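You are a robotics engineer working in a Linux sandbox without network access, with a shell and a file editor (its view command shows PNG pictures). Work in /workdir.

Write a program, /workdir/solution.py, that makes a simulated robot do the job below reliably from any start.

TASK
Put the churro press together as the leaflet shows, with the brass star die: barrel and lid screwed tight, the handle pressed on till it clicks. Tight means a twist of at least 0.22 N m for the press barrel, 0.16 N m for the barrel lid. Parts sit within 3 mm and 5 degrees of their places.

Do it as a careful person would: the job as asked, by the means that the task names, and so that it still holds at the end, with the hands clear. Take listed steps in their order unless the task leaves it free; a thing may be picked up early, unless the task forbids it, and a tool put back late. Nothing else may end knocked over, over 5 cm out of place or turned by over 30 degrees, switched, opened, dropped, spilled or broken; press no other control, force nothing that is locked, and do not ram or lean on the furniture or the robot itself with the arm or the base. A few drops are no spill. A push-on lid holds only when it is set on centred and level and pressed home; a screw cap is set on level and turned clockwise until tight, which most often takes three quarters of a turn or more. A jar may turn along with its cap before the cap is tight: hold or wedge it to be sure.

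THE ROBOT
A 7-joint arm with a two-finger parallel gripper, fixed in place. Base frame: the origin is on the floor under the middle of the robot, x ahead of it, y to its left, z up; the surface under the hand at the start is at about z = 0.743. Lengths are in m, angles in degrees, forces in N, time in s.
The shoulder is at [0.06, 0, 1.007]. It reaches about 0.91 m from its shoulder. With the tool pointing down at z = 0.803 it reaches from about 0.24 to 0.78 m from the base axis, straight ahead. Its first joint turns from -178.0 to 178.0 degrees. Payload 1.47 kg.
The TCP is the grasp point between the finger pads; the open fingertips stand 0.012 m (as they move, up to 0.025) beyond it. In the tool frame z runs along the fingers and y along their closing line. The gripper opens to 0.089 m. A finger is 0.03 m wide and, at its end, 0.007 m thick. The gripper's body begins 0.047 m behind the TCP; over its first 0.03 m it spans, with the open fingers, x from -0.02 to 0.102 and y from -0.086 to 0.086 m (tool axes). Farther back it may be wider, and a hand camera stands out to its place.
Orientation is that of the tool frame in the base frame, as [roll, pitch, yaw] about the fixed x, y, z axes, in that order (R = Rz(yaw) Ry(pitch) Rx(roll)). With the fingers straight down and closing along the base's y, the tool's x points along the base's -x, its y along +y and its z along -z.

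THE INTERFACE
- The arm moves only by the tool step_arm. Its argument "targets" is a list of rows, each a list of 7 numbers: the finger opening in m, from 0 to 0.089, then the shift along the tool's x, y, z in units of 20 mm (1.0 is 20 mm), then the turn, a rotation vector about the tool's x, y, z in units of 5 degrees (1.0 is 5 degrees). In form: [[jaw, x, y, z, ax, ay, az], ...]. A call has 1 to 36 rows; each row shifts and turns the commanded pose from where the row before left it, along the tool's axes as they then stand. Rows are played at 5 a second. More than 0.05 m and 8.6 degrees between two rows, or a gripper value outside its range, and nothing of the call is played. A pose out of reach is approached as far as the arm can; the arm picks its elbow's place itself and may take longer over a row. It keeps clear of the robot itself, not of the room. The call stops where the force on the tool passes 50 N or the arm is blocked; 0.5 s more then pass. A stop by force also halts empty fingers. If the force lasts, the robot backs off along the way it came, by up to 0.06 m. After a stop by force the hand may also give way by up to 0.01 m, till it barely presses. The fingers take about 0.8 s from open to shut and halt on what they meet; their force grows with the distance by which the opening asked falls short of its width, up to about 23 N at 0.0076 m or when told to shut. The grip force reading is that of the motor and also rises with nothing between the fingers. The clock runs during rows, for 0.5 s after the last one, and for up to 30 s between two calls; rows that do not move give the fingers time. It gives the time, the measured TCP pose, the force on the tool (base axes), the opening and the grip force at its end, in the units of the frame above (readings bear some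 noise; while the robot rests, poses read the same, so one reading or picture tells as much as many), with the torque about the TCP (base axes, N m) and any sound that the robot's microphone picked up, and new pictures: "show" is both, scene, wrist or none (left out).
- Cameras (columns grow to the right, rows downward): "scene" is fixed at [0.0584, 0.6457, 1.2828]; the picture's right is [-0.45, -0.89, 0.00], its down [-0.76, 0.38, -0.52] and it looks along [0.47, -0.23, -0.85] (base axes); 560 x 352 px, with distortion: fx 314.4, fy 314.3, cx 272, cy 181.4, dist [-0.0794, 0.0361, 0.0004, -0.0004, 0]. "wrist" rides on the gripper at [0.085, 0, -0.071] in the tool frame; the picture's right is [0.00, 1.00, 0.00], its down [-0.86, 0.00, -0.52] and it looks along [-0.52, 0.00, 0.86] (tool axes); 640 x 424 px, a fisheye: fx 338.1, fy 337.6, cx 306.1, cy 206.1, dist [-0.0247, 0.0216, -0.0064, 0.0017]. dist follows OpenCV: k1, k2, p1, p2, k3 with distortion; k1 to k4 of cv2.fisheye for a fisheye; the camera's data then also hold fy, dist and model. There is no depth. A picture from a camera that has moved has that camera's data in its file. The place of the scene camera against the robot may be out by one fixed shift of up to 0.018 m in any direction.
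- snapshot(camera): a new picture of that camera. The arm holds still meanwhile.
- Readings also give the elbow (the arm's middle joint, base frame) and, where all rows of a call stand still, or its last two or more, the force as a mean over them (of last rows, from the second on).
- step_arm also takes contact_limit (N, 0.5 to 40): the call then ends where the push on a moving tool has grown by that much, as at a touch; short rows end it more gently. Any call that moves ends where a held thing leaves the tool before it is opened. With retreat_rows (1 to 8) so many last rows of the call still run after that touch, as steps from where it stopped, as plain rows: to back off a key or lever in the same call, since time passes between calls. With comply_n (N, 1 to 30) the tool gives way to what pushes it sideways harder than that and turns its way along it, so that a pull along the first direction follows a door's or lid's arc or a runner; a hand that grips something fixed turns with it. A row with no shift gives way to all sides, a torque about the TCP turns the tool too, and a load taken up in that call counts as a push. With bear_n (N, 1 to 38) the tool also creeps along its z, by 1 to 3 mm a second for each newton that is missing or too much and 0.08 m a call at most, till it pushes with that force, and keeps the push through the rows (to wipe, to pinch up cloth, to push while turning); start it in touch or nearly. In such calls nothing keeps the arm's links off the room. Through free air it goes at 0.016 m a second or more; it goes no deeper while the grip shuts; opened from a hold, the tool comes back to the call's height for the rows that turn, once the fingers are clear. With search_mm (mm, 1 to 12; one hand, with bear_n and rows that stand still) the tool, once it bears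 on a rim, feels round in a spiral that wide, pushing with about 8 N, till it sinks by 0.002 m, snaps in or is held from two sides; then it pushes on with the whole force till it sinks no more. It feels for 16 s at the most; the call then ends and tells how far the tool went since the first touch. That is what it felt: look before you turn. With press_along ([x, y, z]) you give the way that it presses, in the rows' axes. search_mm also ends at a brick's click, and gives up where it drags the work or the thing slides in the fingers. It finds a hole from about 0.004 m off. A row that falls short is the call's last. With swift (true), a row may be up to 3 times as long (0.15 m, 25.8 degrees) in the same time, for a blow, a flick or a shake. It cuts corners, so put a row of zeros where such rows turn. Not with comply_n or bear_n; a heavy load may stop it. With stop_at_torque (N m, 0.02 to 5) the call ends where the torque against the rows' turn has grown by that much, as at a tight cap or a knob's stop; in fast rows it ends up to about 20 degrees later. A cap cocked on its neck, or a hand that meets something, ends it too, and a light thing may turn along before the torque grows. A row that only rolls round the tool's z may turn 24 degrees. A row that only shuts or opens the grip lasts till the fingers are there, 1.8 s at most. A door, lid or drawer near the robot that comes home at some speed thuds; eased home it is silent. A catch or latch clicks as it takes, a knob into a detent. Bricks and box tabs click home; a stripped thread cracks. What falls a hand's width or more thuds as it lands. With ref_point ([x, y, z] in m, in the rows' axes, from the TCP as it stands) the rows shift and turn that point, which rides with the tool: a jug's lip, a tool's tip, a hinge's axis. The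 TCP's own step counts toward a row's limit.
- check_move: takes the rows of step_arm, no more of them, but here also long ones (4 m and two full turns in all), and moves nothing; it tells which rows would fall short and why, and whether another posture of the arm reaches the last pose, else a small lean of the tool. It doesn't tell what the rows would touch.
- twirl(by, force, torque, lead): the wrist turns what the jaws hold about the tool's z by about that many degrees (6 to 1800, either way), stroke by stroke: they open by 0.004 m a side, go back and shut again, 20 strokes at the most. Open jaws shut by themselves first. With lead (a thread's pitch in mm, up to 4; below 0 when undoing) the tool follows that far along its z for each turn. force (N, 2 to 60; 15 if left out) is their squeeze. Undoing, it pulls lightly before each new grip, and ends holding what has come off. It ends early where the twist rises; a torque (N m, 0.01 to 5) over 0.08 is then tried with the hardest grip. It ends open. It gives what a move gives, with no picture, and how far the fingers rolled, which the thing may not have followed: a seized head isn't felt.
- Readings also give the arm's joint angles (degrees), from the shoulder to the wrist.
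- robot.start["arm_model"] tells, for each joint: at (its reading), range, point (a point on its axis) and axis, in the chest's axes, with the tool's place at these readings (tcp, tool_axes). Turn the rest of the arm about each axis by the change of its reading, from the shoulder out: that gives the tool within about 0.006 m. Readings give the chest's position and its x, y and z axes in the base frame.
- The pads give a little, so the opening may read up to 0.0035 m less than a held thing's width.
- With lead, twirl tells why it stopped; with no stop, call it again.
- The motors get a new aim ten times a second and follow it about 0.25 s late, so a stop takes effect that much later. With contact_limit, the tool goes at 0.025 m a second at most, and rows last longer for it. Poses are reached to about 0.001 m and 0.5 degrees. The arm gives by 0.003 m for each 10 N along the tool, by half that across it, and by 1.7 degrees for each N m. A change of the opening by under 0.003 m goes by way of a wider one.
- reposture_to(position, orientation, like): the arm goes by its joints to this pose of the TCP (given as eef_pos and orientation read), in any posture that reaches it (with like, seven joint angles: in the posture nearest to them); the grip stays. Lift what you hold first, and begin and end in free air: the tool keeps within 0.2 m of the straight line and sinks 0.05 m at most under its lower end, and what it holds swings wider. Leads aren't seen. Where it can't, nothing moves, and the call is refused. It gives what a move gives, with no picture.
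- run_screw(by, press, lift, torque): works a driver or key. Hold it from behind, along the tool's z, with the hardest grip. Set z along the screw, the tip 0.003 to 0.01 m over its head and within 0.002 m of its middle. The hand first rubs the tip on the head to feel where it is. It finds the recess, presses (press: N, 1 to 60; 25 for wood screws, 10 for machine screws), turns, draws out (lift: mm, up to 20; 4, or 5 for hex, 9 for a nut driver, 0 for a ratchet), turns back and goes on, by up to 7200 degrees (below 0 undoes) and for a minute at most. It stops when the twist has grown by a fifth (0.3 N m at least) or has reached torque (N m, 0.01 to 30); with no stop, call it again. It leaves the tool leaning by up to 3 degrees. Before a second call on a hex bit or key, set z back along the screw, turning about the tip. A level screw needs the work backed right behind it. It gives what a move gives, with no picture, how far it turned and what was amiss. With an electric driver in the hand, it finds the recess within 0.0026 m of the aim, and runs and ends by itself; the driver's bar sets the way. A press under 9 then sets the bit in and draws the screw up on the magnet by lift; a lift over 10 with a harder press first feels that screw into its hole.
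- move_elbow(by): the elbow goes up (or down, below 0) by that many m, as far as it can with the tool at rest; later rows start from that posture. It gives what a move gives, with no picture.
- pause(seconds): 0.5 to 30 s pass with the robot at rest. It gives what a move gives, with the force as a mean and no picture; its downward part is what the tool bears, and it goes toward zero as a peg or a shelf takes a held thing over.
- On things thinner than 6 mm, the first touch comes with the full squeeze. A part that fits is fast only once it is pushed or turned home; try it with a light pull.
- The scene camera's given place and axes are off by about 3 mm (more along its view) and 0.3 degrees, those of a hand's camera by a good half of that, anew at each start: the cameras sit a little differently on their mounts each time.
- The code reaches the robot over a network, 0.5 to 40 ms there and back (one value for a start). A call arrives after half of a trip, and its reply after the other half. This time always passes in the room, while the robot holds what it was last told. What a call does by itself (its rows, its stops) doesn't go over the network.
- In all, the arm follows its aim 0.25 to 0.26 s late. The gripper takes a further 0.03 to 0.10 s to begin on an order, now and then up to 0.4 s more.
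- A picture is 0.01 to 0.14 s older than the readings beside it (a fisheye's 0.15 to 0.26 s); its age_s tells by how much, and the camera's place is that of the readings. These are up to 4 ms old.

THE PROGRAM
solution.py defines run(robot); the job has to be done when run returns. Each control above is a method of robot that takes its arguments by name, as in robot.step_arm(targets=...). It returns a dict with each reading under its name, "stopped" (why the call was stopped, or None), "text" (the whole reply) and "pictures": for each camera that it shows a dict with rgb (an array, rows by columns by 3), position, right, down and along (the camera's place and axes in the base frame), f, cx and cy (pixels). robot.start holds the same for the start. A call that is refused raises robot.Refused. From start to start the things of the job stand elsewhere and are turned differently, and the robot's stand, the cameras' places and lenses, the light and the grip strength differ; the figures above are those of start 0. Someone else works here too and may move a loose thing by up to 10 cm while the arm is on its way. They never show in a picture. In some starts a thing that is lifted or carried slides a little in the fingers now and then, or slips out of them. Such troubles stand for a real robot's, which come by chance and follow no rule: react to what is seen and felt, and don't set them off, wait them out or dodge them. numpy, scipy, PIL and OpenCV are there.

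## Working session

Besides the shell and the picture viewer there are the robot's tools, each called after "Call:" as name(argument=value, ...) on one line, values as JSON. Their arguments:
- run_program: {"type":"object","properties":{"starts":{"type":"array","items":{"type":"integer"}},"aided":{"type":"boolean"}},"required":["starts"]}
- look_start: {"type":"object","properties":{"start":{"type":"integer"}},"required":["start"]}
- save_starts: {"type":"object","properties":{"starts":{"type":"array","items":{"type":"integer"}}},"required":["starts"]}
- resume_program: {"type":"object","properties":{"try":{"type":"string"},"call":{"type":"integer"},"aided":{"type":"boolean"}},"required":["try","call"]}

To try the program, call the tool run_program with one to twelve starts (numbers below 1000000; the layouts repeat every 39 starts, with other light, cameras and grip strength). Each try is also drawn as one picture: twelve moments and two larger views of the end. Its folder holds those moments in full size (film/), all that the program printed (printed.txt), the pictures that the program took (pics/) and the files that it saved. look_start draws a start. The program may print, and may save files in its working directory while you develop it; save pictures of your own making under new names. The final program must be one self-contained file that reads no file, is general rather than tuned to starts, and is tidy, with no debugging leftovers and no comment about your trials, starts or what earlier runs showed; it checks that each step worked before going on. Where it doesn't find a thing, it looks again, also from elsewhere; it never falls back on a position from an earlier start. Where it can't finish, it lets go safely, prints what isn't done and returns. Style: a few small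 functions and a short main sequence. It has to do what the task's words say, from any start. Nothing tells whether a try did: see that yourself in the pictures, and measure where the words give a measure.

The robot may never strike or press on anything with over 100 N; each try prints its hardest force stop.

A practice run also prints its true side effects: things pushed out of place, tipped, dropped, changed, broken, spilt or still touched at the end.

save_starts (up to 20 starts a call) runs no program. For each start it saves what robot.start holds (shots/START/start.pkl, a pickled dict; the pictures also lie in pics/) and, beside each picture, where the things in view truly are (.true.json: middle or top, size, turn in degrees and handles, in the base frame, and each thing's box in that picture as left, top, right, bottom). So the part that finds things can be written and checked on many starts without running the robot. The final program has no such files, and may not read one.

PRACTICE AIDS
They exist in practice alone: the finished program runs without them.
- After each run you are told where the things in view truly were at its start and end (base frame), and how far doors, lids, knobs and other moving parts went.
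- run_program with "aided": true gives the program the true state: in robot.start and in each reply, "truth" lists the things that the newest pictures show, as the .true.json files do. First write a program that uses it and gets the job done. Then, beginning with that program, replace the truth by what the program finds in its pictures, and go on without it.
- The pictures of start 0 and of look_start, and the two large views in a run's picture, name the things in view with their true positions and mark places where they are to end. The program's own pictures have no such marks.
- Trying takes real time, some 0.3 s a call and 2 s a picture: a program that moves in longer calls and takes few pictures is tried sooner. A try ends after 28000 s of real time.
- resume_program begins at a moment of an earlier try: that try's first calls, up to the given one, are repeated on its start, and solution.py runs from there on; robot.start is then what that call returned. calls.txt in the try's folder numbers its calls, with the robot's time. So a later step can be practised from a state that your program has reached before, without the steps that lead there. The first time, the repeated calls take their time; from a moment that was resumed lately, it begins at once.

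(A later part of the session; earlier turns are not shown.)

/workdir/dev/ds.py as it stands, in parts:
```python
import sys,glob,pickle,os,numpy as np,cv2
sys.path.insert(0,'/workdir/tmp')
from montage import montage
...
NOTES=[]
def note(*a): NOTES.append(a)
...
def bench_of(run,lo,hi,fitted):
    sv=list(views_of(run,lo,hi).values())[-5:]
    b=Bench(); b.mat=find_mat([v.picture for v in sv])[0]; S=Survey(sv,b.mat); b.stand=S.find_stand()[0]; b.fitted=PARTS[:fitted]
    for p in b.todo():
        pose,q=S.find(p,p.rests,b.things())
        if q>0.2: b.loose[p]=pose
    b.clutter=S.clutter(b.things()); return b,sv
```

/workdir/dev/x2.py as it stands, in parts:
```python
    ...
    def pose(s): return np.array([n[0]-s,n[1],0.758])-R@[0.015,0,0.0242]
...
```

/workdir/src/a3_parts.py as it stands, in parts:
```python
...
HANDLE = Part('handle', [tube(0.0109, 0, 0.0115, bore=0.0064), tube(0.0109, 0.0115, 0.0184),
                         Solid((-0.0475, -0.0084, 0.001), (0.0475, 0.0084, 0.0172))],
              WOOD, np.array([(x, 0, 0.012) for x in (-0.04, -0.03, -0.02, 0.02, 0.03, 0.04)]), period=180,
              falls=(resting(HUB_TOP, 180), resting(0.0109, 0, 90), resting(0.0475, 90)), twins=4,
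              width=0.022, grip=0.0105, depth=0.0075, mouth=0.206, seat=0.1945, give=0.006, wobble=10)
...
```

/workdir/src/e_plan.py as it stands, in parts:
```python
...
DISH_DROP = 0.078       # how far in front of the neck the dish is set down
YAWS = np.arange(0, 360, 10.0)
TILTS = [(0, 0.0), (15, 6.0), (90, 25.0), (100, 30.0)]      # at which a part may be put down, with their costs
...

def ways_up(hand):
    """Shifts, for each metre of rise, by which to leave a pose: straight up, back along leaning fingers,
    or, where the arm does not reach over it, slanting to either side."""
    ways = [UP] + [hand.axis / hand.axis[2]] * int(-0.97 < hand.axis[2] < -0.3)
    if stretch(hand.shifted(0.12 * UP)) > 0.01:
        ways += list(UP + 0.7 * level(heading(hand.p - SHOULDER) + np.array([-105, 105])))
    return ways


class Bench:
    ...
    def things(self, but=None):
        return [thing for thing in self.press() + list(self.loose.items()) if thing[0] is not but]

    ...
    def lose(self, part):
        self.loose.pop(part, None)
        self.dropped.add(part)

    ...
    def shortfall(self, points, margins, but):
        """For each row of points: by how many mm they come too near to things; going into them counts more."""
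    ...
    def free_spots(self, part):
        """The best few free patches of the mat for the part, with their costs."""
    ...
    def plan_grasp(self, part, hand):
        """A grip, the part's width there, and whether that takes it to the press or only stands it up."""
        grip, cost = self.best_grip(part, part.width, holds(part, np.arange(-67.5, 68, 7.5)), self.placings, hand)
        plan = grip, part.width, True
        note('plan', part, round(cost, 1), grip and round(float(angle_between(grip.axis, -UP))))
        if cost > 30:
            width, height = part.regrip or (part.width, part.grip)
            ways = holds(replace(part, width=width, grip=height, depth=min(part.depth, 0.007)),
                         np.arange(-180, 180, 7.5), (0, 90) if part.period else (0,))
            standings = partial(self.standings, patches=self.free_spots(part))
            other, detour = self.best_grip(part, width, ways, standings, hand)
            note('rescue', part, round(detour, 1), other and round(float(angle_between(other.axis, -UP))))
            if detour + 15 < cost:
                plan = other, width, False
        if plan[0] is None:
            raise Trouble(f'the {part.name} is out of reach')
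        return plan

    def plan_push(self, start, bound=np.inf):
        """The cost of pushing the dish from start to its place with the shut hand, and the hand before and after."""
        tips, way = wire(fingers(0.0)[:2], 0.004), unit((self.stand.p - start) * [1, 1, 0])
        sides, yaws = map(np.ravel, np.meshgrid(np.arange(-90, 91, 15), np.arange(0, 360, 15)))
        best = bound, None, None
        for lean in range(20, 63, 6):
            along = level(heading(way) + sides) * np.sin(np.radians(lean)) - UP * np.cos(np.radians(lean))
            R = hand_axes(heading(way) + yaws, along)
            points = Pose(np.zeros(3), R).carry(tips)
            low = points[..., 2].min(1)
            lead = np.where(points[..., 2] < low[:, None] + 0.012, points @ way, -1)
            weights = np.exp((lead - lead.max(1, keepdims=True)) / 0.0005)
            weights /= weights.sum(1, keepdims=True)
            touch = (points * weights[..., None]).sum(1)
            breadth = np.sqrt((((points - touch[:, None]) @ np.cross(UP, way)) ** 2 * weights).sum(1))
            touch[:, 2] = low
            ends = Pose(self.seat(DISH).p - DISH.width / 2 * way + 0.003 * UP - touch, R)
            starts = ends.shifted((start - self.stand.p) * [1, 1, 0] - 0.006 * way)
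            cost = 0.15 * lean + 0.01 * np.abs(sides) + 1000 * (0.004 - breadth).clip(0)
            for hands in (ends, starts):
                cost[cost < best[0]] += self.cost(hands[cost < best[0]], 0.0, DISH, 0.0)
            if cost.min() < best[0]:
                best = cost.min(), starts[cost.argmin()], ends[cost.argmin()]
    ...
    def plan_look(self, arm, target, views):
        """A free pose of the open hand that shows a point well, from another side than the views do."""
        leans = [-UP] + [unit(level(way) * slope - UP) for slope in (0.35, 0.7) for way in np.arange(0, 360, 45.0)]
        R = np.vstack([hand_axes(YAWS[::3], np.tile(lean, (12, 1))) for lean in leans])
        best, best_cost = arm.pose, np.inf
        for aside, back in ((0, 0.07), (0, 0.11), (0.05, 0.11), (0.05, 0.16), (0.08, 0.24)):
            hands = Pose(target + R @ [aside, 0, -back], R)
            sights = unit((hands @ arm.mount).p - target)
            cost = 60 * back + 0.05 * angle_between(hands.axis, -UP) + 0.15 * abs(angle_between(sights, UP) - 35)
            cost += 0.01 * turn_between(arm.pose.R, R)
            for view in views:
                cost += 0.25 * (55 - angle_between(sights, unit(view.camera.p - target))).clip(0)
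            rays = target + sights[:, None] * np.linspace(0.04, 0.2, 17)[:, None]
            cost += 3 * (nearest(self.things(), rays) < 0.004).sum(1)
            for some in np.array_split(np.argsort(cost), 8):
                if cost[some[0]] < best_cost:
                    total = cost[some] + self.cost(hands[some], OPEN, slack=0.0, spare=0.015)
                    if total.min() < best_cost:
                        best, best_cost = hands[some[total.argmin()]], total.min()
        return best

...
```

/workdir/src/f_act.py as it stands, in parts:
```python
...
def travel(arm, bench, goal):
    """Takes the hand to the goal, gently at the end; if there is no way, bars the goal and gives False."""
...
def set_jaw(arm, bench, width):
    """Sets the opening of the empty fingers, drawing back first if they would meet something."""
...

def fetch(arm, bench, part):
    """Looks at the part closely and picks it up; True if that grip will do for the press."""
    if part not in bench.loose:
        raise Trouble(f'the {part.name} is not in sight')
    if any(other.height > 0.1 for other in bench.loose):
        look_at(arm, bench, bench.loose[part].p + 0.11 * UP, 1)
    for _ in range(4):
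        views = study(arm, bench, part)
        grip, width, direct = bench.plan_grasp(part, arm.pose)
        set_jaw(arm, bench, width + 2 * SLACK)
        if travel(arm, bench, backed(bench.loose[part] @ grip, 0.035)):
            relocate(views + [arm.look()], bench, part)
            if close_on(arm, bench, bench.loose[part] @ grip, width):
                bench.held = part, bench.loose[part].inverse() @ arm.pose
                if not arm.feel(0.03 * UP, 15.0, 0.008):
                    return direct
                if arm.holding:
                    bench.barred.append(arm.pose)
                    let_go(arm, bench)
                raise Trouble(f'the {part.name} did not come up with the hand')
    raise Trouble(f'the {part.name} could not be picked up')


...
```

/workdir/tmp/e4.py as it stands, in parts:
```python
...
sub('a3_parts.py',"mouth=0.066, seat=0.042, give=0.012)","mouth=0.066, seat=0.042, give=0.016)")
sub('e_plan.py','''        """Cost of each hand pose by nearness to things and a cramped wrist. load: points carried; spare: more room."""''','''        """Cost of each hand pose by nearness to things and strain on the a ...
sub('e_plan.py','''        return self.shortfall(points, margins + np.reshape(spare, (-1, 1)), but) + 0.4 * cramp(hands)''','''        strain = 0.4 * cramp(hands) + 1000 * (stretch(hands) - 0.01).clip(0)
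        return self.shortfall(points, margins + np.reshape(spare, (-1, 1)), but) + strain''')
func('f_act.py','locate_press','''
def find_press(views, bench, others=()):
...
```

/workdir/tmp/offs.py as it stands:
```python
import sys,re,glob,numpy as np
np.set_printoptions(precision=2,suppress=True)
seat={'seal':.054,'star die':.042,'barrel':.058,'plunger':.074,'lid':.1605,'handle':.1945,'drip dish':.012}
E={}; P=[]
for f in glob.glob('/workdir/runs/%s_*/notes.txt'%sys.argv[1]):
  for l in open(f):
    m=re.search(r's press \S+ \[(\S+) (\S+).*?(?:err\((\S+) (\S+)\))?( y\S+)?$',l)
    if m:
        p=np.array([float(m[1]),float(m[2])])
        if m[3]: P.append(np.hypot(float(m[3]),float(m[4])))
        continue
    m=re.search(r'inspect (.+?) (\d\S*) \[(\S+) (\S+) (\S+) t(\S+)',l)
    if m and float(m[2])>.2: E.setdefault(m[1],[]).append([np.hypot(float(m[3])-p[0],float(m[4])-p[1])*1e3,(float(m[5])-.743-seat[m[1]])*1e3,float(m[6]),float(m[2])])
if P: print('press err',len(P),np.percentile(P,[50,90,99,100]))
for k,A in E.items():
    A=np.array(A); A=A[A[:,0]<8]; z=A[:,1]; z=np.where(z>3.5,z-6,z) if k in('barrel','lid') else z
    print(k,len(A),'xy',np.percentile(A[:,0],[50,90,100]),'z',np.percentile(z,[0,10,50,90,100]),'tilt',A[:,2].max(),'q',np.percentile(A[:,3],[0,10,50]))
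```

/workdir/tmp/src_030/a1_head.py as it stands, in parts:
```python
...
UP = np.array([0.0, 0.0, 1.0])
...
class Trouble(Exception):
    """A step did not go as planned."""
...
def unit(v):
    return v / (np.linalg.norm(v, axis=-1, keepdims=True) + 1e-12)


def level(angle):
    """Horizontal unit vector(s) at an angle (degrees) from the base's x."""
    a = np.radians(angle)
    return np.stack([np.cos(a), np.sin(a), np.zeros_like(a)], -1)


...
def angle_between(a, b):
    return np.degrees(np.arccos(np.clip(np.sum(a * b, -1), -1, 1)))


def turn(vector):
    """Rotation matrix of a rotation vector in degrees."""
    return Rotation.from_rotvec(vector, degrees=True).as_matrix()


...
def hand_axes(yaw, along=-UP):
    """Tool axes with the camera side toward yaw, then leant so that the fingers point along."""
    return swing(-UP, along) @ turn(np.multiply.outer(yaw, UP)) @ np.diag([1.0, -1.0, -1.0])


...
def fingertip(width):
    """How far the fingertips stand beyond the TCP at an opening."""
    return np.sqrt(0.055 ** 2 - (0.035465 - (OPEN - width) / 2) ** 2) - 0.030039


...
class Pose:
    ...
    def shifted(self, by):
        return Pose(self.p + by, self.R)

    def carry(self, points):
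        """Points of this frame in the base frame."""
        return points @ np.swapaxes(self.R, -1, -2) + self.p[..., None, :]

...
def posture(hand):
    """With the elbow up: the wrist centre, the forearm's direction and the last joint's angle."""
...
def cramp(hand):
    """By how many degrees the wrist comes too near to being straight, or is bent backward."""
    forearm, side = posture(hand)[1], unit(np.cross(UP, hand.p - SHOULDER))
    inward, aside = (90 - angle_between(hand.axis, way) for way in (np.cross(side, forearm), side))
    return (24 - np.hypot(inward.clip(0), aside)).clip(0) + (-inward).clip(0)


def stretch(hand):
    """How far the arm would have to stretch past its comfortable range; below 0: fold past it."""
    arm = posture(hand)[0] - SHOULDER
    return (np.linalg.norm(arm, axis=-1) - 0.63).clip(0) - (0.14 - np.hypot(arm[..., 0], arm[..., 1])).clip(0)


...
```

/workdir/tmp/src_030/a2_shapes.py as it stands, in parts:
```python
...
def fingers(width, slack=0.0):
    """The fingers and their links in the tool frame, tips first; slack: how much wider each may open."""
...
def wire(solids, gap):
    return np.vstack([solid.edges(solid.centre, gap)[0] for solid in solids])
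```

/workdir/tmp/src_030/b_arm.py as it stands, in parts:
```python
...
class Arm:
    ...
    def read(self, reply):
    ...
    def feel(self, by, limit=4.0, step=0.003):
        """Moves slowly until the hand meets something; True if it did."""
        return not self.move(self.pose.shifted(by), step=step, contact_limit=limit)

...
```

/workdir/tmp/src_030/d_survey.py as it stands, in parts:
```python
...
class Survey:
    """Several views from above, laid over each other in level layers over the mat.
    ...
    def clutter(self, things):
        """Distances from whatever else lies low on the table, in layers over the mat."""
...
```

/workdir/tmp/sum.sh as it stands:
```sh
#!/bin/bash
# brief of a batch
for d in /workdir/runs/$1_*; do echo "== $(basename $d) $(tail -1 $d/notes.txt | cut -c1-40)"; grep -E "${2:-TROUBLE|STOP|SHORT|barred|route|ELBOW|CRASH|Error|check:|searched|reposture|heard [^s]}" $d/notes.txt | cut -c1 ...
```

Call:
run_program(starts=[208,209,210,211,212,213,214,215,216,217,218,219], aided=true)

```text
start 208: the program ran to its end; ended at 2672 s after 1595 calls; force stops 0; side effects: none; picture: runs/032_start208/film.png
truly, at the start (base frame, m): churro press stand middle [0.405, 0.593, 0.776], turned -45.0 degrees; barrel seal middle [0.386, 0.368, 0.753], turned -49.0 degrees; star die middle [0.207, 0.816, 0.756], turned 52.0 degrees; press plunger middle [0.081, 0.576, 0.809], turned -85.0 degrees; drip dish middle [0.449, 0.321, 0.751], turned -43.0 degrees; press barrel middle [0.265, 0.684, 0.798], turned -11.0 degrees; barrel lid middle [0.296, 0.521, 0.754], turned 101.0 degrees; wooden handle middle [0.5, 0.514, 0.753], turned 82.0 degrees; round die middle [0.197, 0.565, 0.763], turned -45.0 degrees
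truly, at the end (base frame, m): churro press stand middle [0.401, 0.563, 0.776], turned -61.0 degrees; barrel seal middle [0.423, 0.575, 0.799], turned -46.0 degrees; press plunger middle [0.423, 0.575, 0.883], turned -101.0 degrees; drip dish middle [0.449, 0.321, 0.751], turned -43.0 degrees; press barrel middle [0.423, 0.576, 0.856], turned -19.0 degrees; barrel lid middle [0.423, 0.576, 0.915], turned 108.0 degrees; wooden handle middle [0.67, 0.498, 0.751], turned 103.0 degrees; short divider middle [0.764, 0.253, 0.77], turned 45.0 degrees; short divider middle [0.789, 0.228, 0.77], turned 45.0 degrees; short divider middle [0.815, 0.202, 0.77], turned 45.0 degrees
truly, parts that move: brown carton right top flap turns from 90 (shut) to 0 (open) degrees: -0 at the start, -0 to -0 on the way, -0 at the end; brown carton right wall turns from 90 (shut) to 0 (open) degrees: 2 at the start, 2 to 2 on the way, 2 at the end; brown carton right bottom flap turns from 90 (shut) to 0 (open) degrees: -0 at the start, -0 to -0 on the way, -0 at the end
Taking stock again: a move fell short: stopped in row 16: the held thing left the tool; the commanded pose is now the measured one
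Taking stock again: the handle is out of reach
Taking stock again: the handle is out of reach
Taking stock again: the handle is out of reach
Taking stock again: the handle is out of reach
Taking stock again: the handle is out of reach
Taking stock again: the handle is out of reach
Taking stock again: the handle is out of reach
Taking stock again: the handle is out of reach
Taking stock again: the handle is out of reach
Taking stock again: the handle is out of reach
Taking stock again: the handle is out of reach
Taking stock again: the handle is out of reach
Taking stock again: the handle is out of reach
Taking stock again: the handle is out of reach
Taking stock again: the handle is out of reach
Taking stock again: the handle is out of reach
Taking stock again: the handle is out of reach
Taking stock again: the handle is out of reach
Taking stock again: the handle is out of reach
Taking stock again: the handle is out of reach
Taking stock again: the handle is out of reach
Taking stock again: the handle is out of reach
Taking stock again: the handle is out of reach
Not done, still to be fitted: handle, drip dish.

start 209: the program ran to its end; ended at 1028 s after 791 calls; force stops 0; side effects: none; picture: runs/032_start209/film.png
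truly, at the start (base frame, m): churro press stand middle [0.295, 0.496, 0.776], turned -56.0 degrees; barrel seal middle [0.3, 0.302, 0.753], turned -50.0 degrees; star die middle [0.056, 0.442, 0.759], turned -71.0 degrees; press plunger middle [0.225, 0.635, 0.809], turned -89.0 degrees; drip dish middle [0.165, 0.397, 0.751], turned 111.0 degrees; press barrel middle [0.141, 0.719, 0.797], turned 53.0 degrees; barrel lid middle [0.429, 0.383, 0.754], turned 77.0 degrees; wooden handle middle [0.435, 0.261, 0.753], turned -129.0 degrees; round die middle [0.127, 0.494, 0.763], turned -45.0 degrees; scourer pack middle [-0.047, 0.625, 0.757], turned 48.0 degrees; descaler tub middle [0.033, 0.709, 0.76], turned -39.0 degrees; tablet pack middle [-0.114, 0.685, 0.758], turned 43.0 degrees
truly, at the end (base frame, m): churro press stand middle [0.296, 0.496, 0.776], turned -57.0 degrees; barrel seal middle [0.316, 0.509, 0.799], turned -55.0 degrees; drip dish middle [0.318, 0.51, 0.763], turned 156.0 degrees; press barrel middle [0.317, 0.509, 0.856], turned 40.0 degrees; barrel lid middle [0.317, 0.509, 0.915], turned 80.0 degrees; wooden handle middle [0.317, 0.509, 0.948], turned -57.0 degrees; churro press leaflet middle [0.484, 0.691, 0.873], turned -43.0 degrees; round die middle [0.127, 0.494, 0.763], turned -45.0 degrees
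truly, parts that move: brown carton right top flap turns from 90 (shut) to 0 (open) degrees: -0 at the start, -0 to -0 on the way, -0 at the end; brown carton right wall turns from 90 (shut) to 0 (open) degrees: 2 at the start, 2 to 2 on the way, 2 at the end
The churro press is put together.

start 210: the program ran to its end; ended at 961 s after 698 calls; force stops 0; side effects: none; picture: runs/032_start210/film.png
truly, at the start (base frame, m): churro press stand middle [0.389, 0.371, 0.776], turned -36.0 degrees; barrel seal middle [0.487, 0.257, 0.753], turned -45.0 degrees; star die middle [0.303, 0.651, 0.759], turned 169.0 degrees; press plunger middle [0.642, 0.376, 0.809], turned -58.0 degrees; drip dish middle [0.53, 0.167, 0.751], turned 83.0 degrees; press barrel middle [0.424, 0.594, 0.798], turned -126.0 degrees; barrel lid middle [0.539, 0.488, 0.754], turned 73.0 degrees; wooden handle middle [0.557, 0.324, 0.753], turned -106.0 degrees; round die middle [0.303, 0.459, 0.763], turned -45.0 degrees; scourer pack middle [0.13, 0.59, 0.757], turned 48.0 degrees; tablet pack middle [0.063, 0.65, 0.758], turned 43.0 degrees; descaler tub middle [0.209, 0.673, 0.76], turned -39.0 degrees; test strip pack middle [0.148, 0.735, 0.752], turned 46.0 degrees
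truly, at the end (base frame, m): churro press stand middle [0.389, 0.371, 0.776], turned -37.0 degrees; barrel seal middle [0.404, 0.391, 0.799], turned -47.0 degrees; press barrel middle [0.404, 0.391, 0.856], turned -141.0 degrees; barrel lid middle [0.404, 0.391, 0.915], turned 73.0 degrees; wooden handle middle [0.404, 0.392, 0.948], turned -36.0 degrees; round die middle [0.303, 0.459, 0.763], turned -45.0 degrees; churro press leaflet middle [0.671, 0.665, 0.873], turned -50.0 degrees
truly, parts that move: brown carton right wall turns from 90 (shut) to 0 (open) degrees: 2 at the start, 2 to 2 on the way, 2 at the end; brown carton right top flap turns from 90 (shut) to 0 (open) degrees: -0 at the start, -0 to -0 on the way, -0 at the end
Taking stock again: the star die is not where it was
The churro press is put together.

start 211: the program ran to its end; ended at 979 s after 692 calls; force stops 0; side effects: none; picture: runs/032_start211/film.png
truly, at the start (base frame, m): churro press stand middle [0.32, 0.481, 0.776], turned -55.0 degrees; barrel seal middle [0.437, 0.195, 0.745], turned -53.0 degrees; star die middle [0.326, 0.303, 0.759], turned -129.0 degrees; press plunger middle [0.225, 0.618, 0.809], turned -37.0 degrees; drip dish middle [0.138, 0.345, 0.751], turned -17.0 degrees; press barrel middle [0.09, 0.429, 0.798], turned -107.0 degrees; barrel lid middle [0.48, 0.377, 0.754], turned 150.0 degrees; wooden handle middle [0.493, 0.252, 0.753], turned 134.0 degrees; round die middle [0.197, 0.424, 0.763], turned -45.0 degrees; descaler tub middle [0.103, 0.638, 0.76], turned -39.0 degrees; scourer pack middle [0.024, 0.554, 0.757], turned 48.0 degrees; test strip pack middle [0.042, 0.699, 0.752], turned 46.0 degrees; tablet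 pack middle [-0.043, 0.614, 0.758], turned 43.0 degrees; churro press leaflet middle [0.535, 0.663, 0.873], turned -37.0 degrees; rinse aid bottle middle [0.116, 0.767, 0.773], turned -41.0 degrees
truly, at the end (base frame, m): churro press stand middle [0.321, 0.481, 0.776], turned -56.0 degrees; barrel seal middle [0.342, 0.496, 0.799], turned -55.0 degrees; drip dish middle [0.342, 0.495, 0.763], turned 108.0 degrees; press barrel middle [0.341, 0.495, 0.856], turned -121.0 degrees; barrel lid middle [0.341, 0.495, 0.915], turned 152.0 degrees; wooden handle middle [0.342, 0.495, 0.948], turned 124.0 degrees; round die middle [0.197, 0.424, 0.763], turned -45.0 degrees; churro press leaflet middle [0.535, 0.663, 0.873], turned -37.0 degrees; descaler tub middle [0.103, 0.638, 0.76], turned -39.0 degrees
truly, parts that move: brown carton right wall turns from 90 (shut) to 0 (open) degrees: 2 at the start, 2 to 2 on the way, 2 at the end; brown carton right bottom flap turns from 90 (shut) to 0 (open) degrees: -0 at the start, -0 to -0 on the way, -0 at the end; brown carton right top flap turns from 90 (shut) to 0 (open) degrees: -0 at the start, -0 to -0 on the way, -0 at the end
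The churro press is put together.

start 212: the program ran to its end; ended at 925 s after 645 calls; force stops 0; side effects: none; picture: runs/032_start212/film.png
truly, at the start (base frame, m): churro press stand middle [0.332, 0.592, 0.776], turned -26.0 degrees; barrel seal middle [0.366, 0.384, 0.75], turned -42.0 degrees; star die middle [0.1, 0.51, 0.756], turned 76.0 degrees; press plunger middle [0.249, 0.76, 0.809], turned -76.0 degrees; drip dish middle [0.445, 0.434, 0.751], turned -2.0 degrees; press barrel middle [0.045, 0.69, 0.797], turned 130.0 degrees; barrel lid middle [0.488, 0.54, 0.754], turned -53.0 degrees; wooden handle middle [0.249, 0.483, 0.753], turned -51.0 degrees
truly, at the end (base frame, m): churro press stand middle [0.325, 0.586, 0.776], turned -27.0 degrees; barrel seal middle [0.337, 0.608, 0.799], turned -47.0 degrees; press barrel middle [0.337, 0.608, 0.856], turned 116.0 degrees; barrel lid middle [0.337, 0.608, 0.915], turned -53.0 degrees; wooden handle middle [0.337, 0.608, 0.948], turned -27.0 degrees; round die middle [0.162, 0.6, 0.763], turned -45.0 degrees; churro press leaflet middle [0.531, 0.781, 0.873], turned -50.0 degrees
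truly, parts that move: brown carton right bottom flap turns from 90 (shut) to 0 (open) degrees: -0 at the start, -0 to -0 on the way, -0 at the end; brown carton right wall turns from 90 (shut) to 0 (open) degrees: 2 at the start, 2 to 2 on the way, 2 at the end; brown carton right top flap turns from 90 (shut) to 0 (open) degrees: -0 at the start, -0 to -0 on the way, -0 at the end
The churro press is put together.

start 213: the program ran to its end; ended at 923 s after 605 calls; force stops 0; side effects: none; picture: runs/032_start213/film.png
truly, at the start (base frame, m): churro press stand middle [0.386, 0.467, 0.776], turned -72.0 degrees; barrel seal middle [0.357, 0.26, 0.751], turned -71.0 degrees; star die middle [0.074, 0.435, 0.759], turned 38.0 degrees; press plunger middle [0.171, 0.568, 0.809], turned 121.0 degrees; drip dish middle [0.451, 0.303, 0.751], turned 114.0 degrees; press barrel middle [0.267, 0.593, 0.798], turned -31.0 degrees; barrel lid middle [0.257, 0.36, 0.754], turned -35.0 degrees; wooden handle middle [0.6, 0.292, 0.753], turned -76.0 degrees; scourer pack middle [0.024, 0.554, 0.757], turned 48.0 degrees; round die middle [0.197, 0.424, 0.763], turned -45.0 degrees; tablet pack middle [-0.043, 0.614, 0.758], turned 43.0 degrees; descaler tub middle [0.103, 0.638, 0.76], turned -39.0 degrees; test strip pack middle [0.042, 0.699, 0.752], turned 46.0 degrees
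truly, at the end (base frame, m): churro press stand middle [0.385, 0.467, 0.776], turned -74.0 degrees; barrel seal middle [0.409, 0.474, 0.799], turned -69.0 degrees; press barrel middle [0.409, 0.474, 0.856], turned -44.0 degrees; barrel lid middle [0.409, 0.474, 0.915], turned -29.0 degrees; wooden handle middle [0.41, 0.474, 0.948], turned -74.0 degrees; churro press leaflet middle [0.578, 0.596, 0.873], turned -42.0 degrees; round die middle [0.197, 0.424, 0.763], turned -45.0 degrees
truly, parts that move: brown carton right wall turns from 90 (shut) to 0 (open) degrees: 2 at the start, 2 to 2 on the way, 2 at the end; brown carton back bottom flap turns from 90 (shut) to 0 (open) degrees: 0 at the start, 0 to 0 on the way, 0 at the end; brown carton right bottom flap turns from 90 (shut) to 0 (open) degrees: -0 at the start, -0 to -0 on the way, -0 at the end; brown carton right top flap turns from 90 (shut) to 0 (open) degrees: -0 at the start, -0 to -0 on the way, -0 at the end
The churro press is put together.

start 214: the program ran to its end; ended at 1078 s after 728 calls; force stops 0; side effects: none; picture: runs/032_start214/film.png
truly, at the start (base frame, m): churro press stand middle [0.517, 0.183, 0.776], turned -106.0 degrees; barrel seal middle [0.378, 0.031, 0.75], turned -95.0 degrees; star die middle [0.554, 0.337, 0.759], turned 12.0 degrees; press plunger middle [0.306, 0.226, 0.809], turned 7.0 degrees; drip dish middle [0.548, 0.033, 0.751], turned 67.0 degrees; press barrel middle [0.332, 0.143, 0.798], turned 166.0 degrees; barrel lid middle [0.572, -0.095, 0.754], turned -46.0 degrees; wooden handle middle [0.468, -0.031, 0.753], turned -102.0 degrees; round die middle [0.389, 0.26, 0.763], turned -90.0 degrees; scourer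 pack middle [0.359, 0.475, 0.757], turned 3.0 degrees; descaler tub middle [0.474, 0.478, 0.76], turned -84.0 degrees
truly, at the end (base frame, m): churro press stand middle [0.517, 0.183, 0.776], turned -106.0 degrees; barrel seal middle [0.54, 0.175, 0.799], turned -78.0 degrees; drip dish middle [0.541, 0.176, 0.763], turned -41.0 degrees; press barrel middle [0.541, 0.176, 0.856], turned 158.0 degrees; barrel lid middle [0.541, 0.176, 0.915], turned -24.0 degrees; wooden handle middle [0.541, 0.176, 0.948], turned -107.0 degrees; churro press leaflet middle [0.779, 0.119, 0.873], turned -96.0 degrees; round die middle [0.389, 0.26, 0.763], turned -90.0 degrees; descaler tub middle [0.474, 0.478, 0.76], turned -84.0 degrees
truly, parts that move: brown carton right top flap turns from 90 (shut) to 0 (open) degrees: -0 at the start, -0 to -0 on the way, -0 at the end; brown carton right wall turns from 90 (shut) to 0 (open) degrees: 2 at the start, 2 to 2 on the way, 2 at the end; brown carton back top flap turns from 90 (shut) to 0 (open) degrees: 0 at the start, 0 to 0 on the way, 0 at the end
Taking stock again: the seal is not where it was
Taking stock again: a move fell short: stopped in row 11: the held thing left the tool; the commanded pose is now the measured one
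The churro press is put together.

start 215: the program ran to its end; ended at 906 s after 669 calls; force stops 0; side effects: none; picture: runs/032_start215/film.png
truly, at the start (base frame, m): churro press stand middle [0.304, 0.504, 0.776], turned 62.0 degrees; barrel seal middle [0.339, 0.268, 0.753], turned -45.0 degrees; star die middle [0.258, 0.664, 0.759], turned 169.0 degrees; press plunger middle [0.008, 0.521, 0.808], turned -51.0 degrees; drip dish middle [0.408, 0.216, 0.751], turned 26.0 degrees; press barrel middle [0.208, 0.303, 0.798], turned -41.0 degrees; barrel lid middle [0.297, 0.206, 0.754], turned -133.0 degrees; wooden handle middle [0.406, 0.36, 0.753], turned -19.0 degrees; round die middle [0.162, 0.459, 0.763], turned -45.0 degrees
truly, at the end (base frame, m): churro press stand middle [0.304, 0.503, 0.776], turned 61.0 degrees; barrel seal middle [0.282, 0.516, 0.799], turned -51.0 degrees; press barrel middle [0.282, 0.515, 0.856], turned -56.0 degrees; barrel lid middle [0.282, 0.515, 0.915], turned -135.0 degrees; wooden handle middle [0.281, 0.515, 0.948], turned -119.0 degrees; round die middle [0.162, 0.459, 0.763], turned -45.0 degrees; churro press leaflet middle [0.521, 0.651, 0.873], turned -50.0 degrees; descaler tub middle [0.068, 0.673, 0.76], turned -39.0 degrees
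truly, parts that move: brown carton right top flap turns from 90 (shut) to 0 (open) degrees: -0 at the start, -0 to -0 on the way, -0 at the end; brown carton right bottom flap turns from 90 (shut) to 0 (open) degrees: -0 at the start, -0 to -0 on the way, -0 at the end; brown carton back bottom flap turns from 90 (shut) to 0 (open) degrees: 0 at the start, 0 to 0 on the way, 0 at the end; brown carton back wall turns from 90 (shut) to 0 (open) degrees: 178 at the start, 178 to 178 on the way, 178 at the end; brown carton right wall turns from 90 (shut) to 0 (open) degrees: 2 at the start, 2 to 2 on the way, 2 at the end
The churro press is put together.

start 216: the program ran to its end; ended at 959 s after 678 calls; force stops 0; side effects: none; picture: runs/032_start216/film.png
truly, at the start (base frame, m): churro press stand middle [0.427, 0.522, 0.776], turned 48.0 degrees; barrel seal middle [0.376, 0.383, 0.745], turned -49.0 degrees; star die middle [0.182, 0.628, 0.759], turned 169.0 degrees; press plunger middle [0.245, 0.697, 0.809], turned -105.0 degrees; drip dish middle [0.192, 0.437, 0.751], turned -82.0 degrees; press barrel middle [0.279, 0.571, 0.798], turned -34.0 degrees; barrel lid middle [0.472, 0.33, 0.754], turned 75.0 degrees; wooden handle middle [0.402, 0.263, 0.753], turned 117.0 degrees; round die middle [0.162, 0.53, 0.763], turned -45.0 degrees
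truly, at the end (base frame, m): churro press stand middle [0.427, 0.522, 0.776], turned 48.0 degrees; barrel seal middle [0.408, 0.539, 0.799], turned -47.0 degrees; press barrel middle [0.408, 0.539, 0.856], turned -44.0 degrees; barrel lid middle [0.408, 0.539, 0.915], turned 83.0 degrees; wooden handle middle [0.408, 0.539, 0.948], turned 47.0 degrees; churro press leaflet middle [0.545, 0.706, 0.873], turned -44.0 degrees; round die middle [0.162, 0.53, 0.763], turned -45.0 degrees
truly, parts that move: brown carton back wall turns from 90 (shut) to 0 (open) degrees: 178 at the start, 178 to 178 on the way, 178 at the end; brown carton right top flap turns from 90 (shut) to 0 (open) degrees: -0 at the start, -0 to -0 on the way, -0 at the end; brown carton right wall turns from 90 (shut) to 0 (open) degrees: 2 at the start, 2 to 2 on the way, 2 at the end
Taking stock again: the seal is not where it was
The churro press is put together.

start 217: the program ran to its end; ended at 973 s after 670 calls; force stops 0; side effects: none; picture: runs/032_start217/film.png
truly, at the start (base frame, m): churro press stand middle [0.309, 0.491, 0.776], turned -40.0 degrees; barrel seal middle [0.314, 0.255, 0.749], turned -50.0 degrees; star die middle [0.209, 0.559, 0.759], turned 44.0 degrees; press plunger middle [-0.006, 0.521, 0.809], turned 127.0 degrees; drip dish middle [0.508, 0.379, 0.751], turned -104.0 degrees; press barrel middle [0.215, 0.696, 0.798], turned -72.0 degrees; barrel lid middle [0.169, 0.383, 0.754], turned -19.0 degrees; wooden handle middle [0.392, 0.387, 0.753], turned -129.0 degrees; round die middle [0.127, 0.494, 0.763], turned -45.0 degrees
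truly, at the end (base frame, m): churro press stand middle [0.31, 0.491, 0.776], turned -40.0 degrees; barrel seal middle [0.326, 0.51, 0.799], turned -49.0 degrees; press barrel middle [0.326, 0.51, 0.856], turned -77.0 degrees; barrel lid middle [0.326, 0.51, 0.915], turned -10.0 degrees; wooden handle middle [0.326, 0.509, 0.948], turned -40.0 degrees; churro press leaflet middle [0.44, 0.71, 0.873], turned -44.0 degrees; round die middle [0.127, 0.494, 0.763], turned -45.0 degrees
truly, parts that move: brown carton back top flap turns from 90 (shut) to 0 (open) degrees: 0 at the start, 0 to 0 on the way, 0 at the end; brown carton right top flap turns from 90 (shut) to 0 (open) degrees: -0 at the start, -0 to -0 on the way, -0 at the end; brown carton right wall turns from 90 (shut) to 0 (open) degrees: 2 at the start, 2 to 2 on the way, 2 at the end; brown carton back bottom flap turns from 90 (shut) to 0 (open) degrees: 0 at the start, 0 to 0 on the way, 0 at the end; brown carton back wall turns from 90 (shut) to 0 (open) degrees: 178 at the start, 178 to 178 on the way, 178 at the end; brown carton right bottom flap turns from 90 (shut) to 0 (open) degrees: -0 at the start, -0 to -0 on the way, -0 at the end
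Taking stock again: a move fell short: None
The churro press is put together.

start 218: the program ran to its end; ended at 968 s after 670 calls; force stops 0; side effects: none; picture: runs/032_start218/film.png
truly, at the start (base frame, m): churro press stand middle [0.42, 0.503, 0.776], turned 29.0 degrees; barrel seal middle [0.4, 0.259, 0.753], turned -30.0 degrees; star die middle [0.125, 0.469, 0.759], turned 134.0 degrees; press plunger middle [0.263, 0.587, 0.809], turned -36.0 degrees; drip dish middle [0.21, 0.344, 0.751], turned -93.0 degrees; press barrel middle [0.27, 0.706, 0.797], turned 178.0 degrees; barrel lid middle [0.552, 0.306, 0.754], turned 86.0 degrees; wooden handle middle [0.289, 0.302, 0.753], turned 26.0 degrees; round die middle [0.233, 0.459, 0.763], turned -45.0 degrees; churro press leaflet middle [0.608, 0.659, 0.873], turned -35.0 degrees
truly, at the end (base frame, m): churro press stand middle [0.42, 0.503, 0.776], turned 29.0 degrees; barrel seal middle [0.408, 0.525, 0.799], turned -27.0 degrees; drip dish middle [0.407, 0.526, 0.763], turned -140.0 degrees; press barrel middle [0.407, 0.525, 0.856], turned 171.0 degrees; barrel lid middle [0.407, 0.525, 0.915], turned 92.0 degrees; wooden handle middle [0.407, 0.525, 0.948], turned 29.0 degrees; churro press leaflet middle [0.608, 0.659, 0.873], turned -35.0 degrees; round die middle [0.233, 0.459, 0.763], turned -45.0 degrees; descaler tub middle [0.139, 0.673, 0.76], turned -39.0 degrees
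truly, parts that move: brown carton right bottom flap turns from 90 (shut) to 0 (open) degrees: -0 at the start, -0 to -0 on the way, -0 at the end; brown carton right wall turns from 90 (shut) to 0 (open) degrees: 2 at the start, 2 to 2 on the way, 2 at the end; brown carton back wall turns from 90 (shut) to 0 (open) degrees: 178 at the start, 178 to 178 on the way, 178 at the end; brown carton back bottom flap turns from 90 (shut) to 0 (open) degrees: 0 at the start, 0 to 0 on the way, 0 at the end; brown carton right top flap turns from 90 (shut) to 0 (open) degrees: -0 at the start, -0 to -0 on the way, -0 at the end
The churro press is put together.

start 219: the program ran to its end; ended at 908 s after 646 calls; force stops 0; side effects: none; picture: runs/032_start219/film.png
truly, at the start (base frame, m): churro press stand middle [0.309, 0.494, 0.776], turned -53.0 degrees; barrel seal middle [0.375, 0.278, 0.745], turned -44.0 degrees; star die middle [0.223, 0.635, 0.759], turned -126.0 degrees; press plunger middle [0.115, 0.624, 0.809], turned 88.0 degrees; drip dish middle [0.155, 0.388, 0.751], turned -127.0 degrees; press barrel middle [-0.003, 0.568, 0.798], turned 152.0 degrees; barrel lid middle [0.439, 0.404, 0.754], turned -38.0 degrees; wooden handle middle [0.523, 0.391, 0.753], turned -125.0 degrees; short divider middle [0.693, 0.182, 0.77], turned 45.0 degrees; short divider middle [0.718, 0.157, 0.77], turned 45.0 degrees
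truly, at the end (base frame, m): churro press stand middle [0.308, 0.495, 0.776], turned -54.0 degrees; barrel seal middle [0.328, 0.509, 0.799], turned -43.0 degrees; drip dish middle [0.329, 0.51, 0.763], turned -136.0 degrees; press barrel middle [0.329, 0.509, 0.856], turned 142.0 degrees; barrel lid middle [0.329, 0.509, 0.915], turned -35.0 degrees; wooden handle middle [0.328, 0.51, 0.948], turned -54.0 degrees; round die middle [0.127, 0.494, 0.763], turned -45.0 degrees; churro press leaflet middle [0.512, 0.692, 0.873], turned -39.0 degrees
truly, parts that move: brown carton right top flap turns from 90 (shut) to 0 (open) degrees: -0 at the start, -0 to -0 on the way, -0 at the end; brown carton right wall turns from 90 (shut) to 0 (open) degrees: 2 at the start, 2 to 2 on the way, 2 at the end; brown carton right bottom flap turns from 90 (shut) to 0 (open) degrees: -0 at the start, -0 to -0 on the way, -0 at the end; brown carton back bottom flap turns from 90 (shut) to 0 (open) degrees: 0 at the start, 0 to 0 on the way, 0 at the end
The churro press is put together.
```

```bash
cd /workdir; tmp/sum.sh 032 "" 150 5; grep -E "handle|STOP|heard" runs/032_start208/notes.txt | head -24 | cut -c1-170; python tmp/offs.py 032
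```

```text
== 032_start208 1595 2672s end cpu 637.3
639 811s heard thud
639 811s STOP row 16: the held thing left the tool [0.496, 0.5, 1.009]
639 811s TROUBLE a move fell short: row 16: the held thing left the tool
679 880s TROUBLE the handle is out of reach
720 959s TROUBLE the handle is out of reach
== 032_start209 791 1028s end cpu 121.7
== 032_start210 698 961s end cpu 106.5
117 143s TROUBLE the star die is not where it was
== 032_start211 692 979s end cpu 109.3
== 032_start212 645 925s end cpu 94.06
56 75s SHORT 0.008523 0.5534 [84.5, 52.0, -30.2, 70.1, 25.8, 64.1, 113.9] model roll 126.8 stretch 0
58 78s SHORT 0.008352 0.5 [85.0, 48.7, -30.5, 69.6, 24.5, 67.6, 114.9] model roll 126.7 stretch 0
119 158s searched seal 0.001864 (-3.0 1.3 4.6) None
== 032_start213 605 923s end cpu 126.5
== 032_start214 728 1078s end cpu 151.4
48 72s TROUBLE the seal is not where it was
520 719s STOP row 11: the held thing left the tool [0.47, -0.03, 0.936]
520 719s TROUBLE a move fell short: row 11: the held thing left the tool
== 032_start215 669 906s end cpu 111.7
142 169s searched star die 0.001879 (-0.8 1.0 -0.1) row 3: it sank and bears again, or is held from two sides
== 032_start216 678 959s end cpu 122.1
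54 76s TROUBLE the seal is not where it was
== 032_start217 670 973s end cpu 110.5
77 120s searched seal 0.003135 (-2.0 7.2 1.4) None
576 802s ELBOW [152.6, 40.4, -80.4, 135.3, 43.1, 37.2, 170.4]
576 802s SHORT 0.02472 17.65 [152.6, 40.4, -80.4, 135.3, 43.1, 37.2, 170.4] model roll -115.2 stretch 0
576 802s TROUBLE a move fell short: None
578 804s ELBOW [153.4, 38.3, -81.2, 135.7, 40.1, 36.7, 172.4]
== 032_start218 670 968s end cpu 92.66
84 117s searched seal 0.002972 (-0.2 -1.2 0.6) row 3: it sank and bears again, or is held from two sides
== 032_start219 646 908s end cpu 114.8
16 16s found handle 0.5093 [0.5032 0.5176 0.7442 t2.0 y82.2] err(2.9 3.7 1.7) T t0 y82.0
614 781s located handle 0.5833 [0.5011 0.5127 0.7427 t0.0 y81.3] err(0.1 0.7 0.2) T t0 y81.0
614 781s plan handle 7.1 15
620 790s located handle 0.4924 [0.5013 0.5128 0.7436 t0.0 y81.3] err(0.3 0.8 1.1) T t0 y81.0
639 811s heard thud
639 811s STOP row 16: the held thing left the tool [0.496, 0.5, 1.009]
643 818s truth wooden handle [0.501, 0.512, 0.753] -> [0.67, 0.498, 0.751] tilt 90
655 829s refound handle 0.4532 [0.6709 0.4981 0.7430 t1.5 y103.8] err(0.6 0.1 2.5) T t90 y103.0
679 880s located handle 0.5192 [0.6710 0.4978 0.7414 t0.0 y103.2] err(1.0 -0.2 0.9) T t90 y103.0
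679 880s twin handle 114.6 [0.6710 0.4977 0.7417 t0.0 y103.1] err(1.0 -0.3 1.2) T t90 y103.0
679 880s twin handle 187.4 [0.6620 0.4961 0.7511 t92.3 y102.8] err(2.2 0.4 -0.3) T t90 y103.0
679 880s twin handle 106.5 [0.6711 0.4985 0.7596 t177.6 y103.0] err(0.9 0.0 -1.9) T t90 y103.0
679 880s twin handle 223 [0.6797 0.5001 0.7505 t88.3 y102.8] err(-0.5 -0.2 -0.2) T t90 y103.0
679 880s plan handle inf None
679 880s rescue handle inf None
679 880s TROUBLE the handle is out of reach
697 910s refound handle 0.4546 [0.6710 0.4978 0.7429 t2.4 y102.9] err(0.6 0.0 2.3) T t90 y103.0
720 959s located handle 0.4988 [0.6708 0.4977 0.7415 t0.0 y103.2] err(0.8 -0.3 1.0) T t90 y103.0
720 959s twin handle 112.3 [0.6709 0.4976 0.7417 t0.0 y103.1] err(0.9 -0.4 1.2) T t90 y103.0
720 959s twin handle 175.3 [0.6618 0.4961 0.7512 t92.3 y102.8] err(2.1 0.4 -0.2) T t90 y103.0
720 959s twin handle 110.9 [0.6709 0.4985 0.7597 t177.6 y102.9] err(0.8 0.0 -1.8) T t90 y103.0
720 959s twin handle 210.4 [0.6796 0.5001 0.7506 t88.3 y102.8] err(-0.7 -0.2 -0.0) T t90 y103.0
720 959s plan handle inf None
720 959s rescue handle inf None
press err 227 [0.5  0.78 1.11 1.22]
seal 12 xy [0.95 1.32 1.33] z [-2.   -1.37  0.    0.69  0.8 ] tilt 0.0 q [0.48 0.53 0.58]
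star die 12 xy [0.48 0.87 1.22] z [-1.4  -1.05 -0.6  -0.21  0.2 ] tilt 0.0 q [0.53 0.59 0.65]
barrel 26 xy [0.25 0.38 0.42] z [-1.   -0.9  -0.6  -0.25 -0.2 ] tilt 0.0 q [0.47 0.54 0.6 ]
plunger 12 xy [0.66 0.8  0.99] z [-1.1  -0.79 -0.3   0.29  0.6 ] tilt 0.0 q [0.35 0.4  0.45]
lid 24 xy [0.17 0.32 0.41] z [-1.5 -1.4 -1.1 -0.8 -0.6] tilt 0.0 q [0.58 0.6  0.66]
handle 22 xy [0.47 0.82 0.94] z [-1.4  -1.08 -0.5  -0.11  0.1 ] tilt 0.0 q [0.46 0.51 0.58]
drip dish 11 xy [0.9  1.12 1.28] z [-0.7 -0.4 -0.2 -0.2  0. ] tilt 0.0 q [0.38 0.4  0.44]
```

View /workdir/runs/032_start208/film.png

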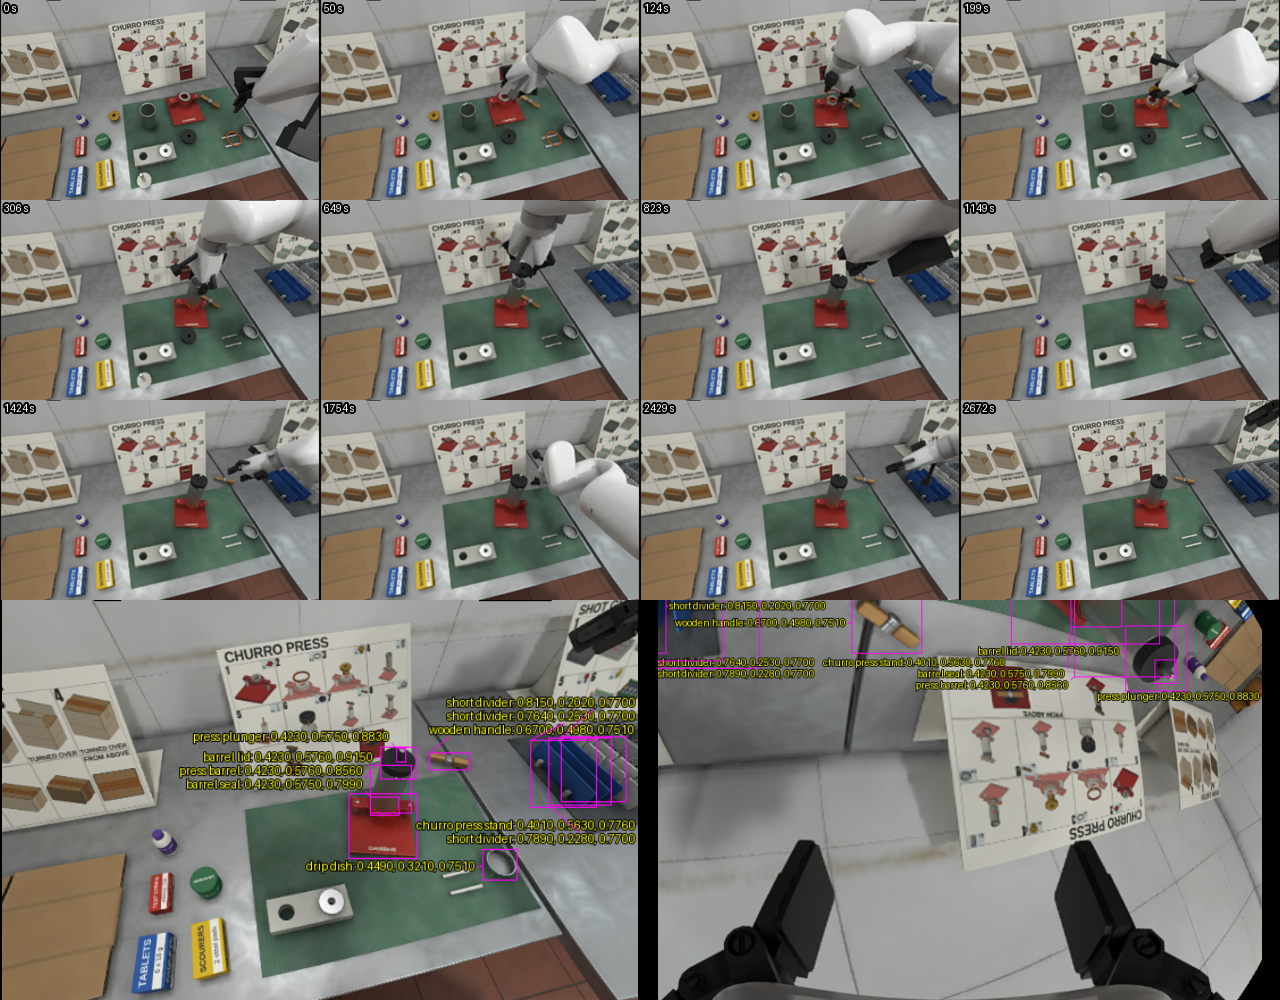

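```bash
cd /workdir; cp -r src tmp/src_032; python - <<'E'
import sys; sys.path.insert(0,'/workdir/tmp'); from ed import *
sub('e_plan.py','''def ways_up(hand):''','''def leaning_hands(*slopes):
    """Tool axes turned all round, upright and leaning every way at these slopes."""
    leans = [-UP] + [unit(level(way) * slope - UP) for slope in slopes for way in np.arange(0, 360, 45.0)]
    return np.vstack([hand_axes(YAWS[::3], np.tile(lean, (12, 1))) for lean in leans])


def ways_up(hand):''')
sub('e_plan.py','''        leans = [-UP] + [unit(level(way) * slope - UP) for slope in (0.35, 0.7) for way in np.arange(0, 360, 45.0)]
        R = np.vstack([hand_axes(YAWS[::3], np.tile(lean, (12, 1))) for lean in leans])
        best, best_cost = arm.pose, np.inf
''','''        R, best, best_cost = leaning_hands(0.35, 0.7), arm.pose, np.inf
''')
sub('e_plan.py','''        """A grip, the part's width there, and whether that takes it to the press or only stands it up."""''',
'''        """A grip (or None), the part's width there, and whether that takes it to the press or only stands it up."""''')
sub('e_plan.py','''        if plan[0] is None:
            raise Trouble(f'the {part.name} is out of reach')
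        return plan
''','''        return plan

    def plan_nudge(self, part):
        """The shut hand before and after a push that moves the part toward a free patch of the mat, or None."""
        body, R = self.loose[part].carry(wire(part.solids, 0.006)), leaning_hands(0.35, 0.7, 1.05, 1.5)
        middle, spots = np.append(body[:, :2].mean(0), body[:, 2].min() + 0.004), self.free_spots(part)[0]
        tips = fingertip(0.0) * R[..., 2]
        tips[:, 2] = Pose(np.zeros(3), R).carry(wire(fingers(0.0)[:2], 0.01))[..., 2].min(1)
        best, best_cost = None, 70.0
        for way, gap in product(level(YAWS[::3]), (0.012, 0.024, 0.036, 0.048)):
            ahead, aside = (body - middle) @ way, (body - middle) @ np.cross(UP, way)
            starts = Pose(middle + (ahead[np.abs(aside) < 0.02].min() - gap) * way - tips, R)
            ends = starts.shifted((gap / 2 + NUDGE) * way)
            before, after = (np.linalg.norm(spots - middle - by * way, axis=1).min() for by in (0, NUDGE))
            path = body + 0.006 * UP + np.outer([0.3, 0.6, 1], NUDGE * way)[:, None]
            cost = 400 * (NUDGE + after - before) + self.shortfall(path, 0.005, part).max() + 150 * gap
            cost = cost + 0.1 * angle_between(R[..., 2], -UP)
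            for hands, but in ((starts, None), (ends, part), (starts.shifted(0.03 * UP), None)):
                cost[cost < best_cost] += self.cost(hands[cost < best_cost], 0.0, but, 0.0)
            if cost.min() < best_cost:
                best, best_cost = (starts[cost.argmin()], ends[cost.argmin()]), cost.min()
        note('nudge', part, best_cost, best and best[0].p, best and best[1].p, best and best[0].axis)
        return best
''')
sub('e_plan.py','''YAWS = np.arange''','''NUDGE = 0.06            # how far a part is pushed that cannot be gripped where it lies
YAWS = np.arange''')
sub('f_act.py','''def fetch(arm, bench, part):''','''def nudge(arm, bench, part):
    """Pushes a part that cannot be gripped where it lies a little way, with the shut fingers."""
    set_jaw(arm, bench, 0.0)
    for _ in range(3):
        plan = bench.plan_nudge(part)
        if plan and travel(arm, bench, plan[0].shifted(0.03 * UP)):
            bench.barred.append(plan[0])
            if not arm.feel(plan[0].p - arm.pose.p):
                arm.feel(plan[1].p - plan[0].p, 6.0)
                bench.lose(part)
            arm.feel(0.03 * UP, 15.0)
            return


def fetch(arm, bench, part):''')
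sub('f_act.py','''        grip, width, direct = bench.plan_grasp(part, arm.pose)
''','''        grip, width, direct = bench.plan_grasp(part, arm.pose)
        if not grip:
            break
''')
sub('f_act.py','''    raise Trouble(f'the {part.name} could not be picked up')''','''    nudge(arm, bench, part)
    raise Trouble(f'the {part.name} could not be picked up where it lay')''')
E
cat > tmp/n208.py <<'E'
exec(open('/workdir/dev/ds.py').read())
import time
b,sv=bench_of('032_start208',643,655,5)
b.loose[HANDLE]=Pose(np.array([0.6797,0.5001,0.7505]),turn(102.8*UP)@turn([-88.3,0,0]))
print(b.loose[HANDLE].p+0.0105*b.loose[HANDLE].axis, b.mat.p, b.free_spots(HANDLE))
b.clutter=Survey(sv,b.mat).clutter(b.things())
for k in range(3):
    t=time.time(); p=b.plan_nudge(HANDLE); print(time.time()-t,NOTES[-1][2:], p and (angle_between(p[0].axis,-UP),p[0].R[:,0],stretch(p[0]),cramp(p[0]),posture(p[0])[2]))
    if not p: break
    b.loose[HANDLE]=b.loose[HANDLE].shifted(unit(p[1].p-p[0].p)*0.06)
    g=b.plan_grasp(HANDLE,p[0]); print(NOTES[-2:])
E
python tmp/n208.py
```

```text
[0.6695 0.4978 0.7508] [0.3438 0.5362 0.743 ] (array([[0.2872, 0.4231, 0.743 ],
       [0.2448, 0.4655, 0.743 ],
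       [0.4852, 0.3948, 0.743 ],
       [0.2306, 0.6494, 0.743 ],
       [0.273 , 0.5221, 0.743 ],
       [0.4286, 0.4231, 0.743 ]]), array([0.    , 0.6184, 3.9243, 5.7354, 6.5761, 7.2041]))
0.3011467456817627 (70.0, None, None, None) None
```

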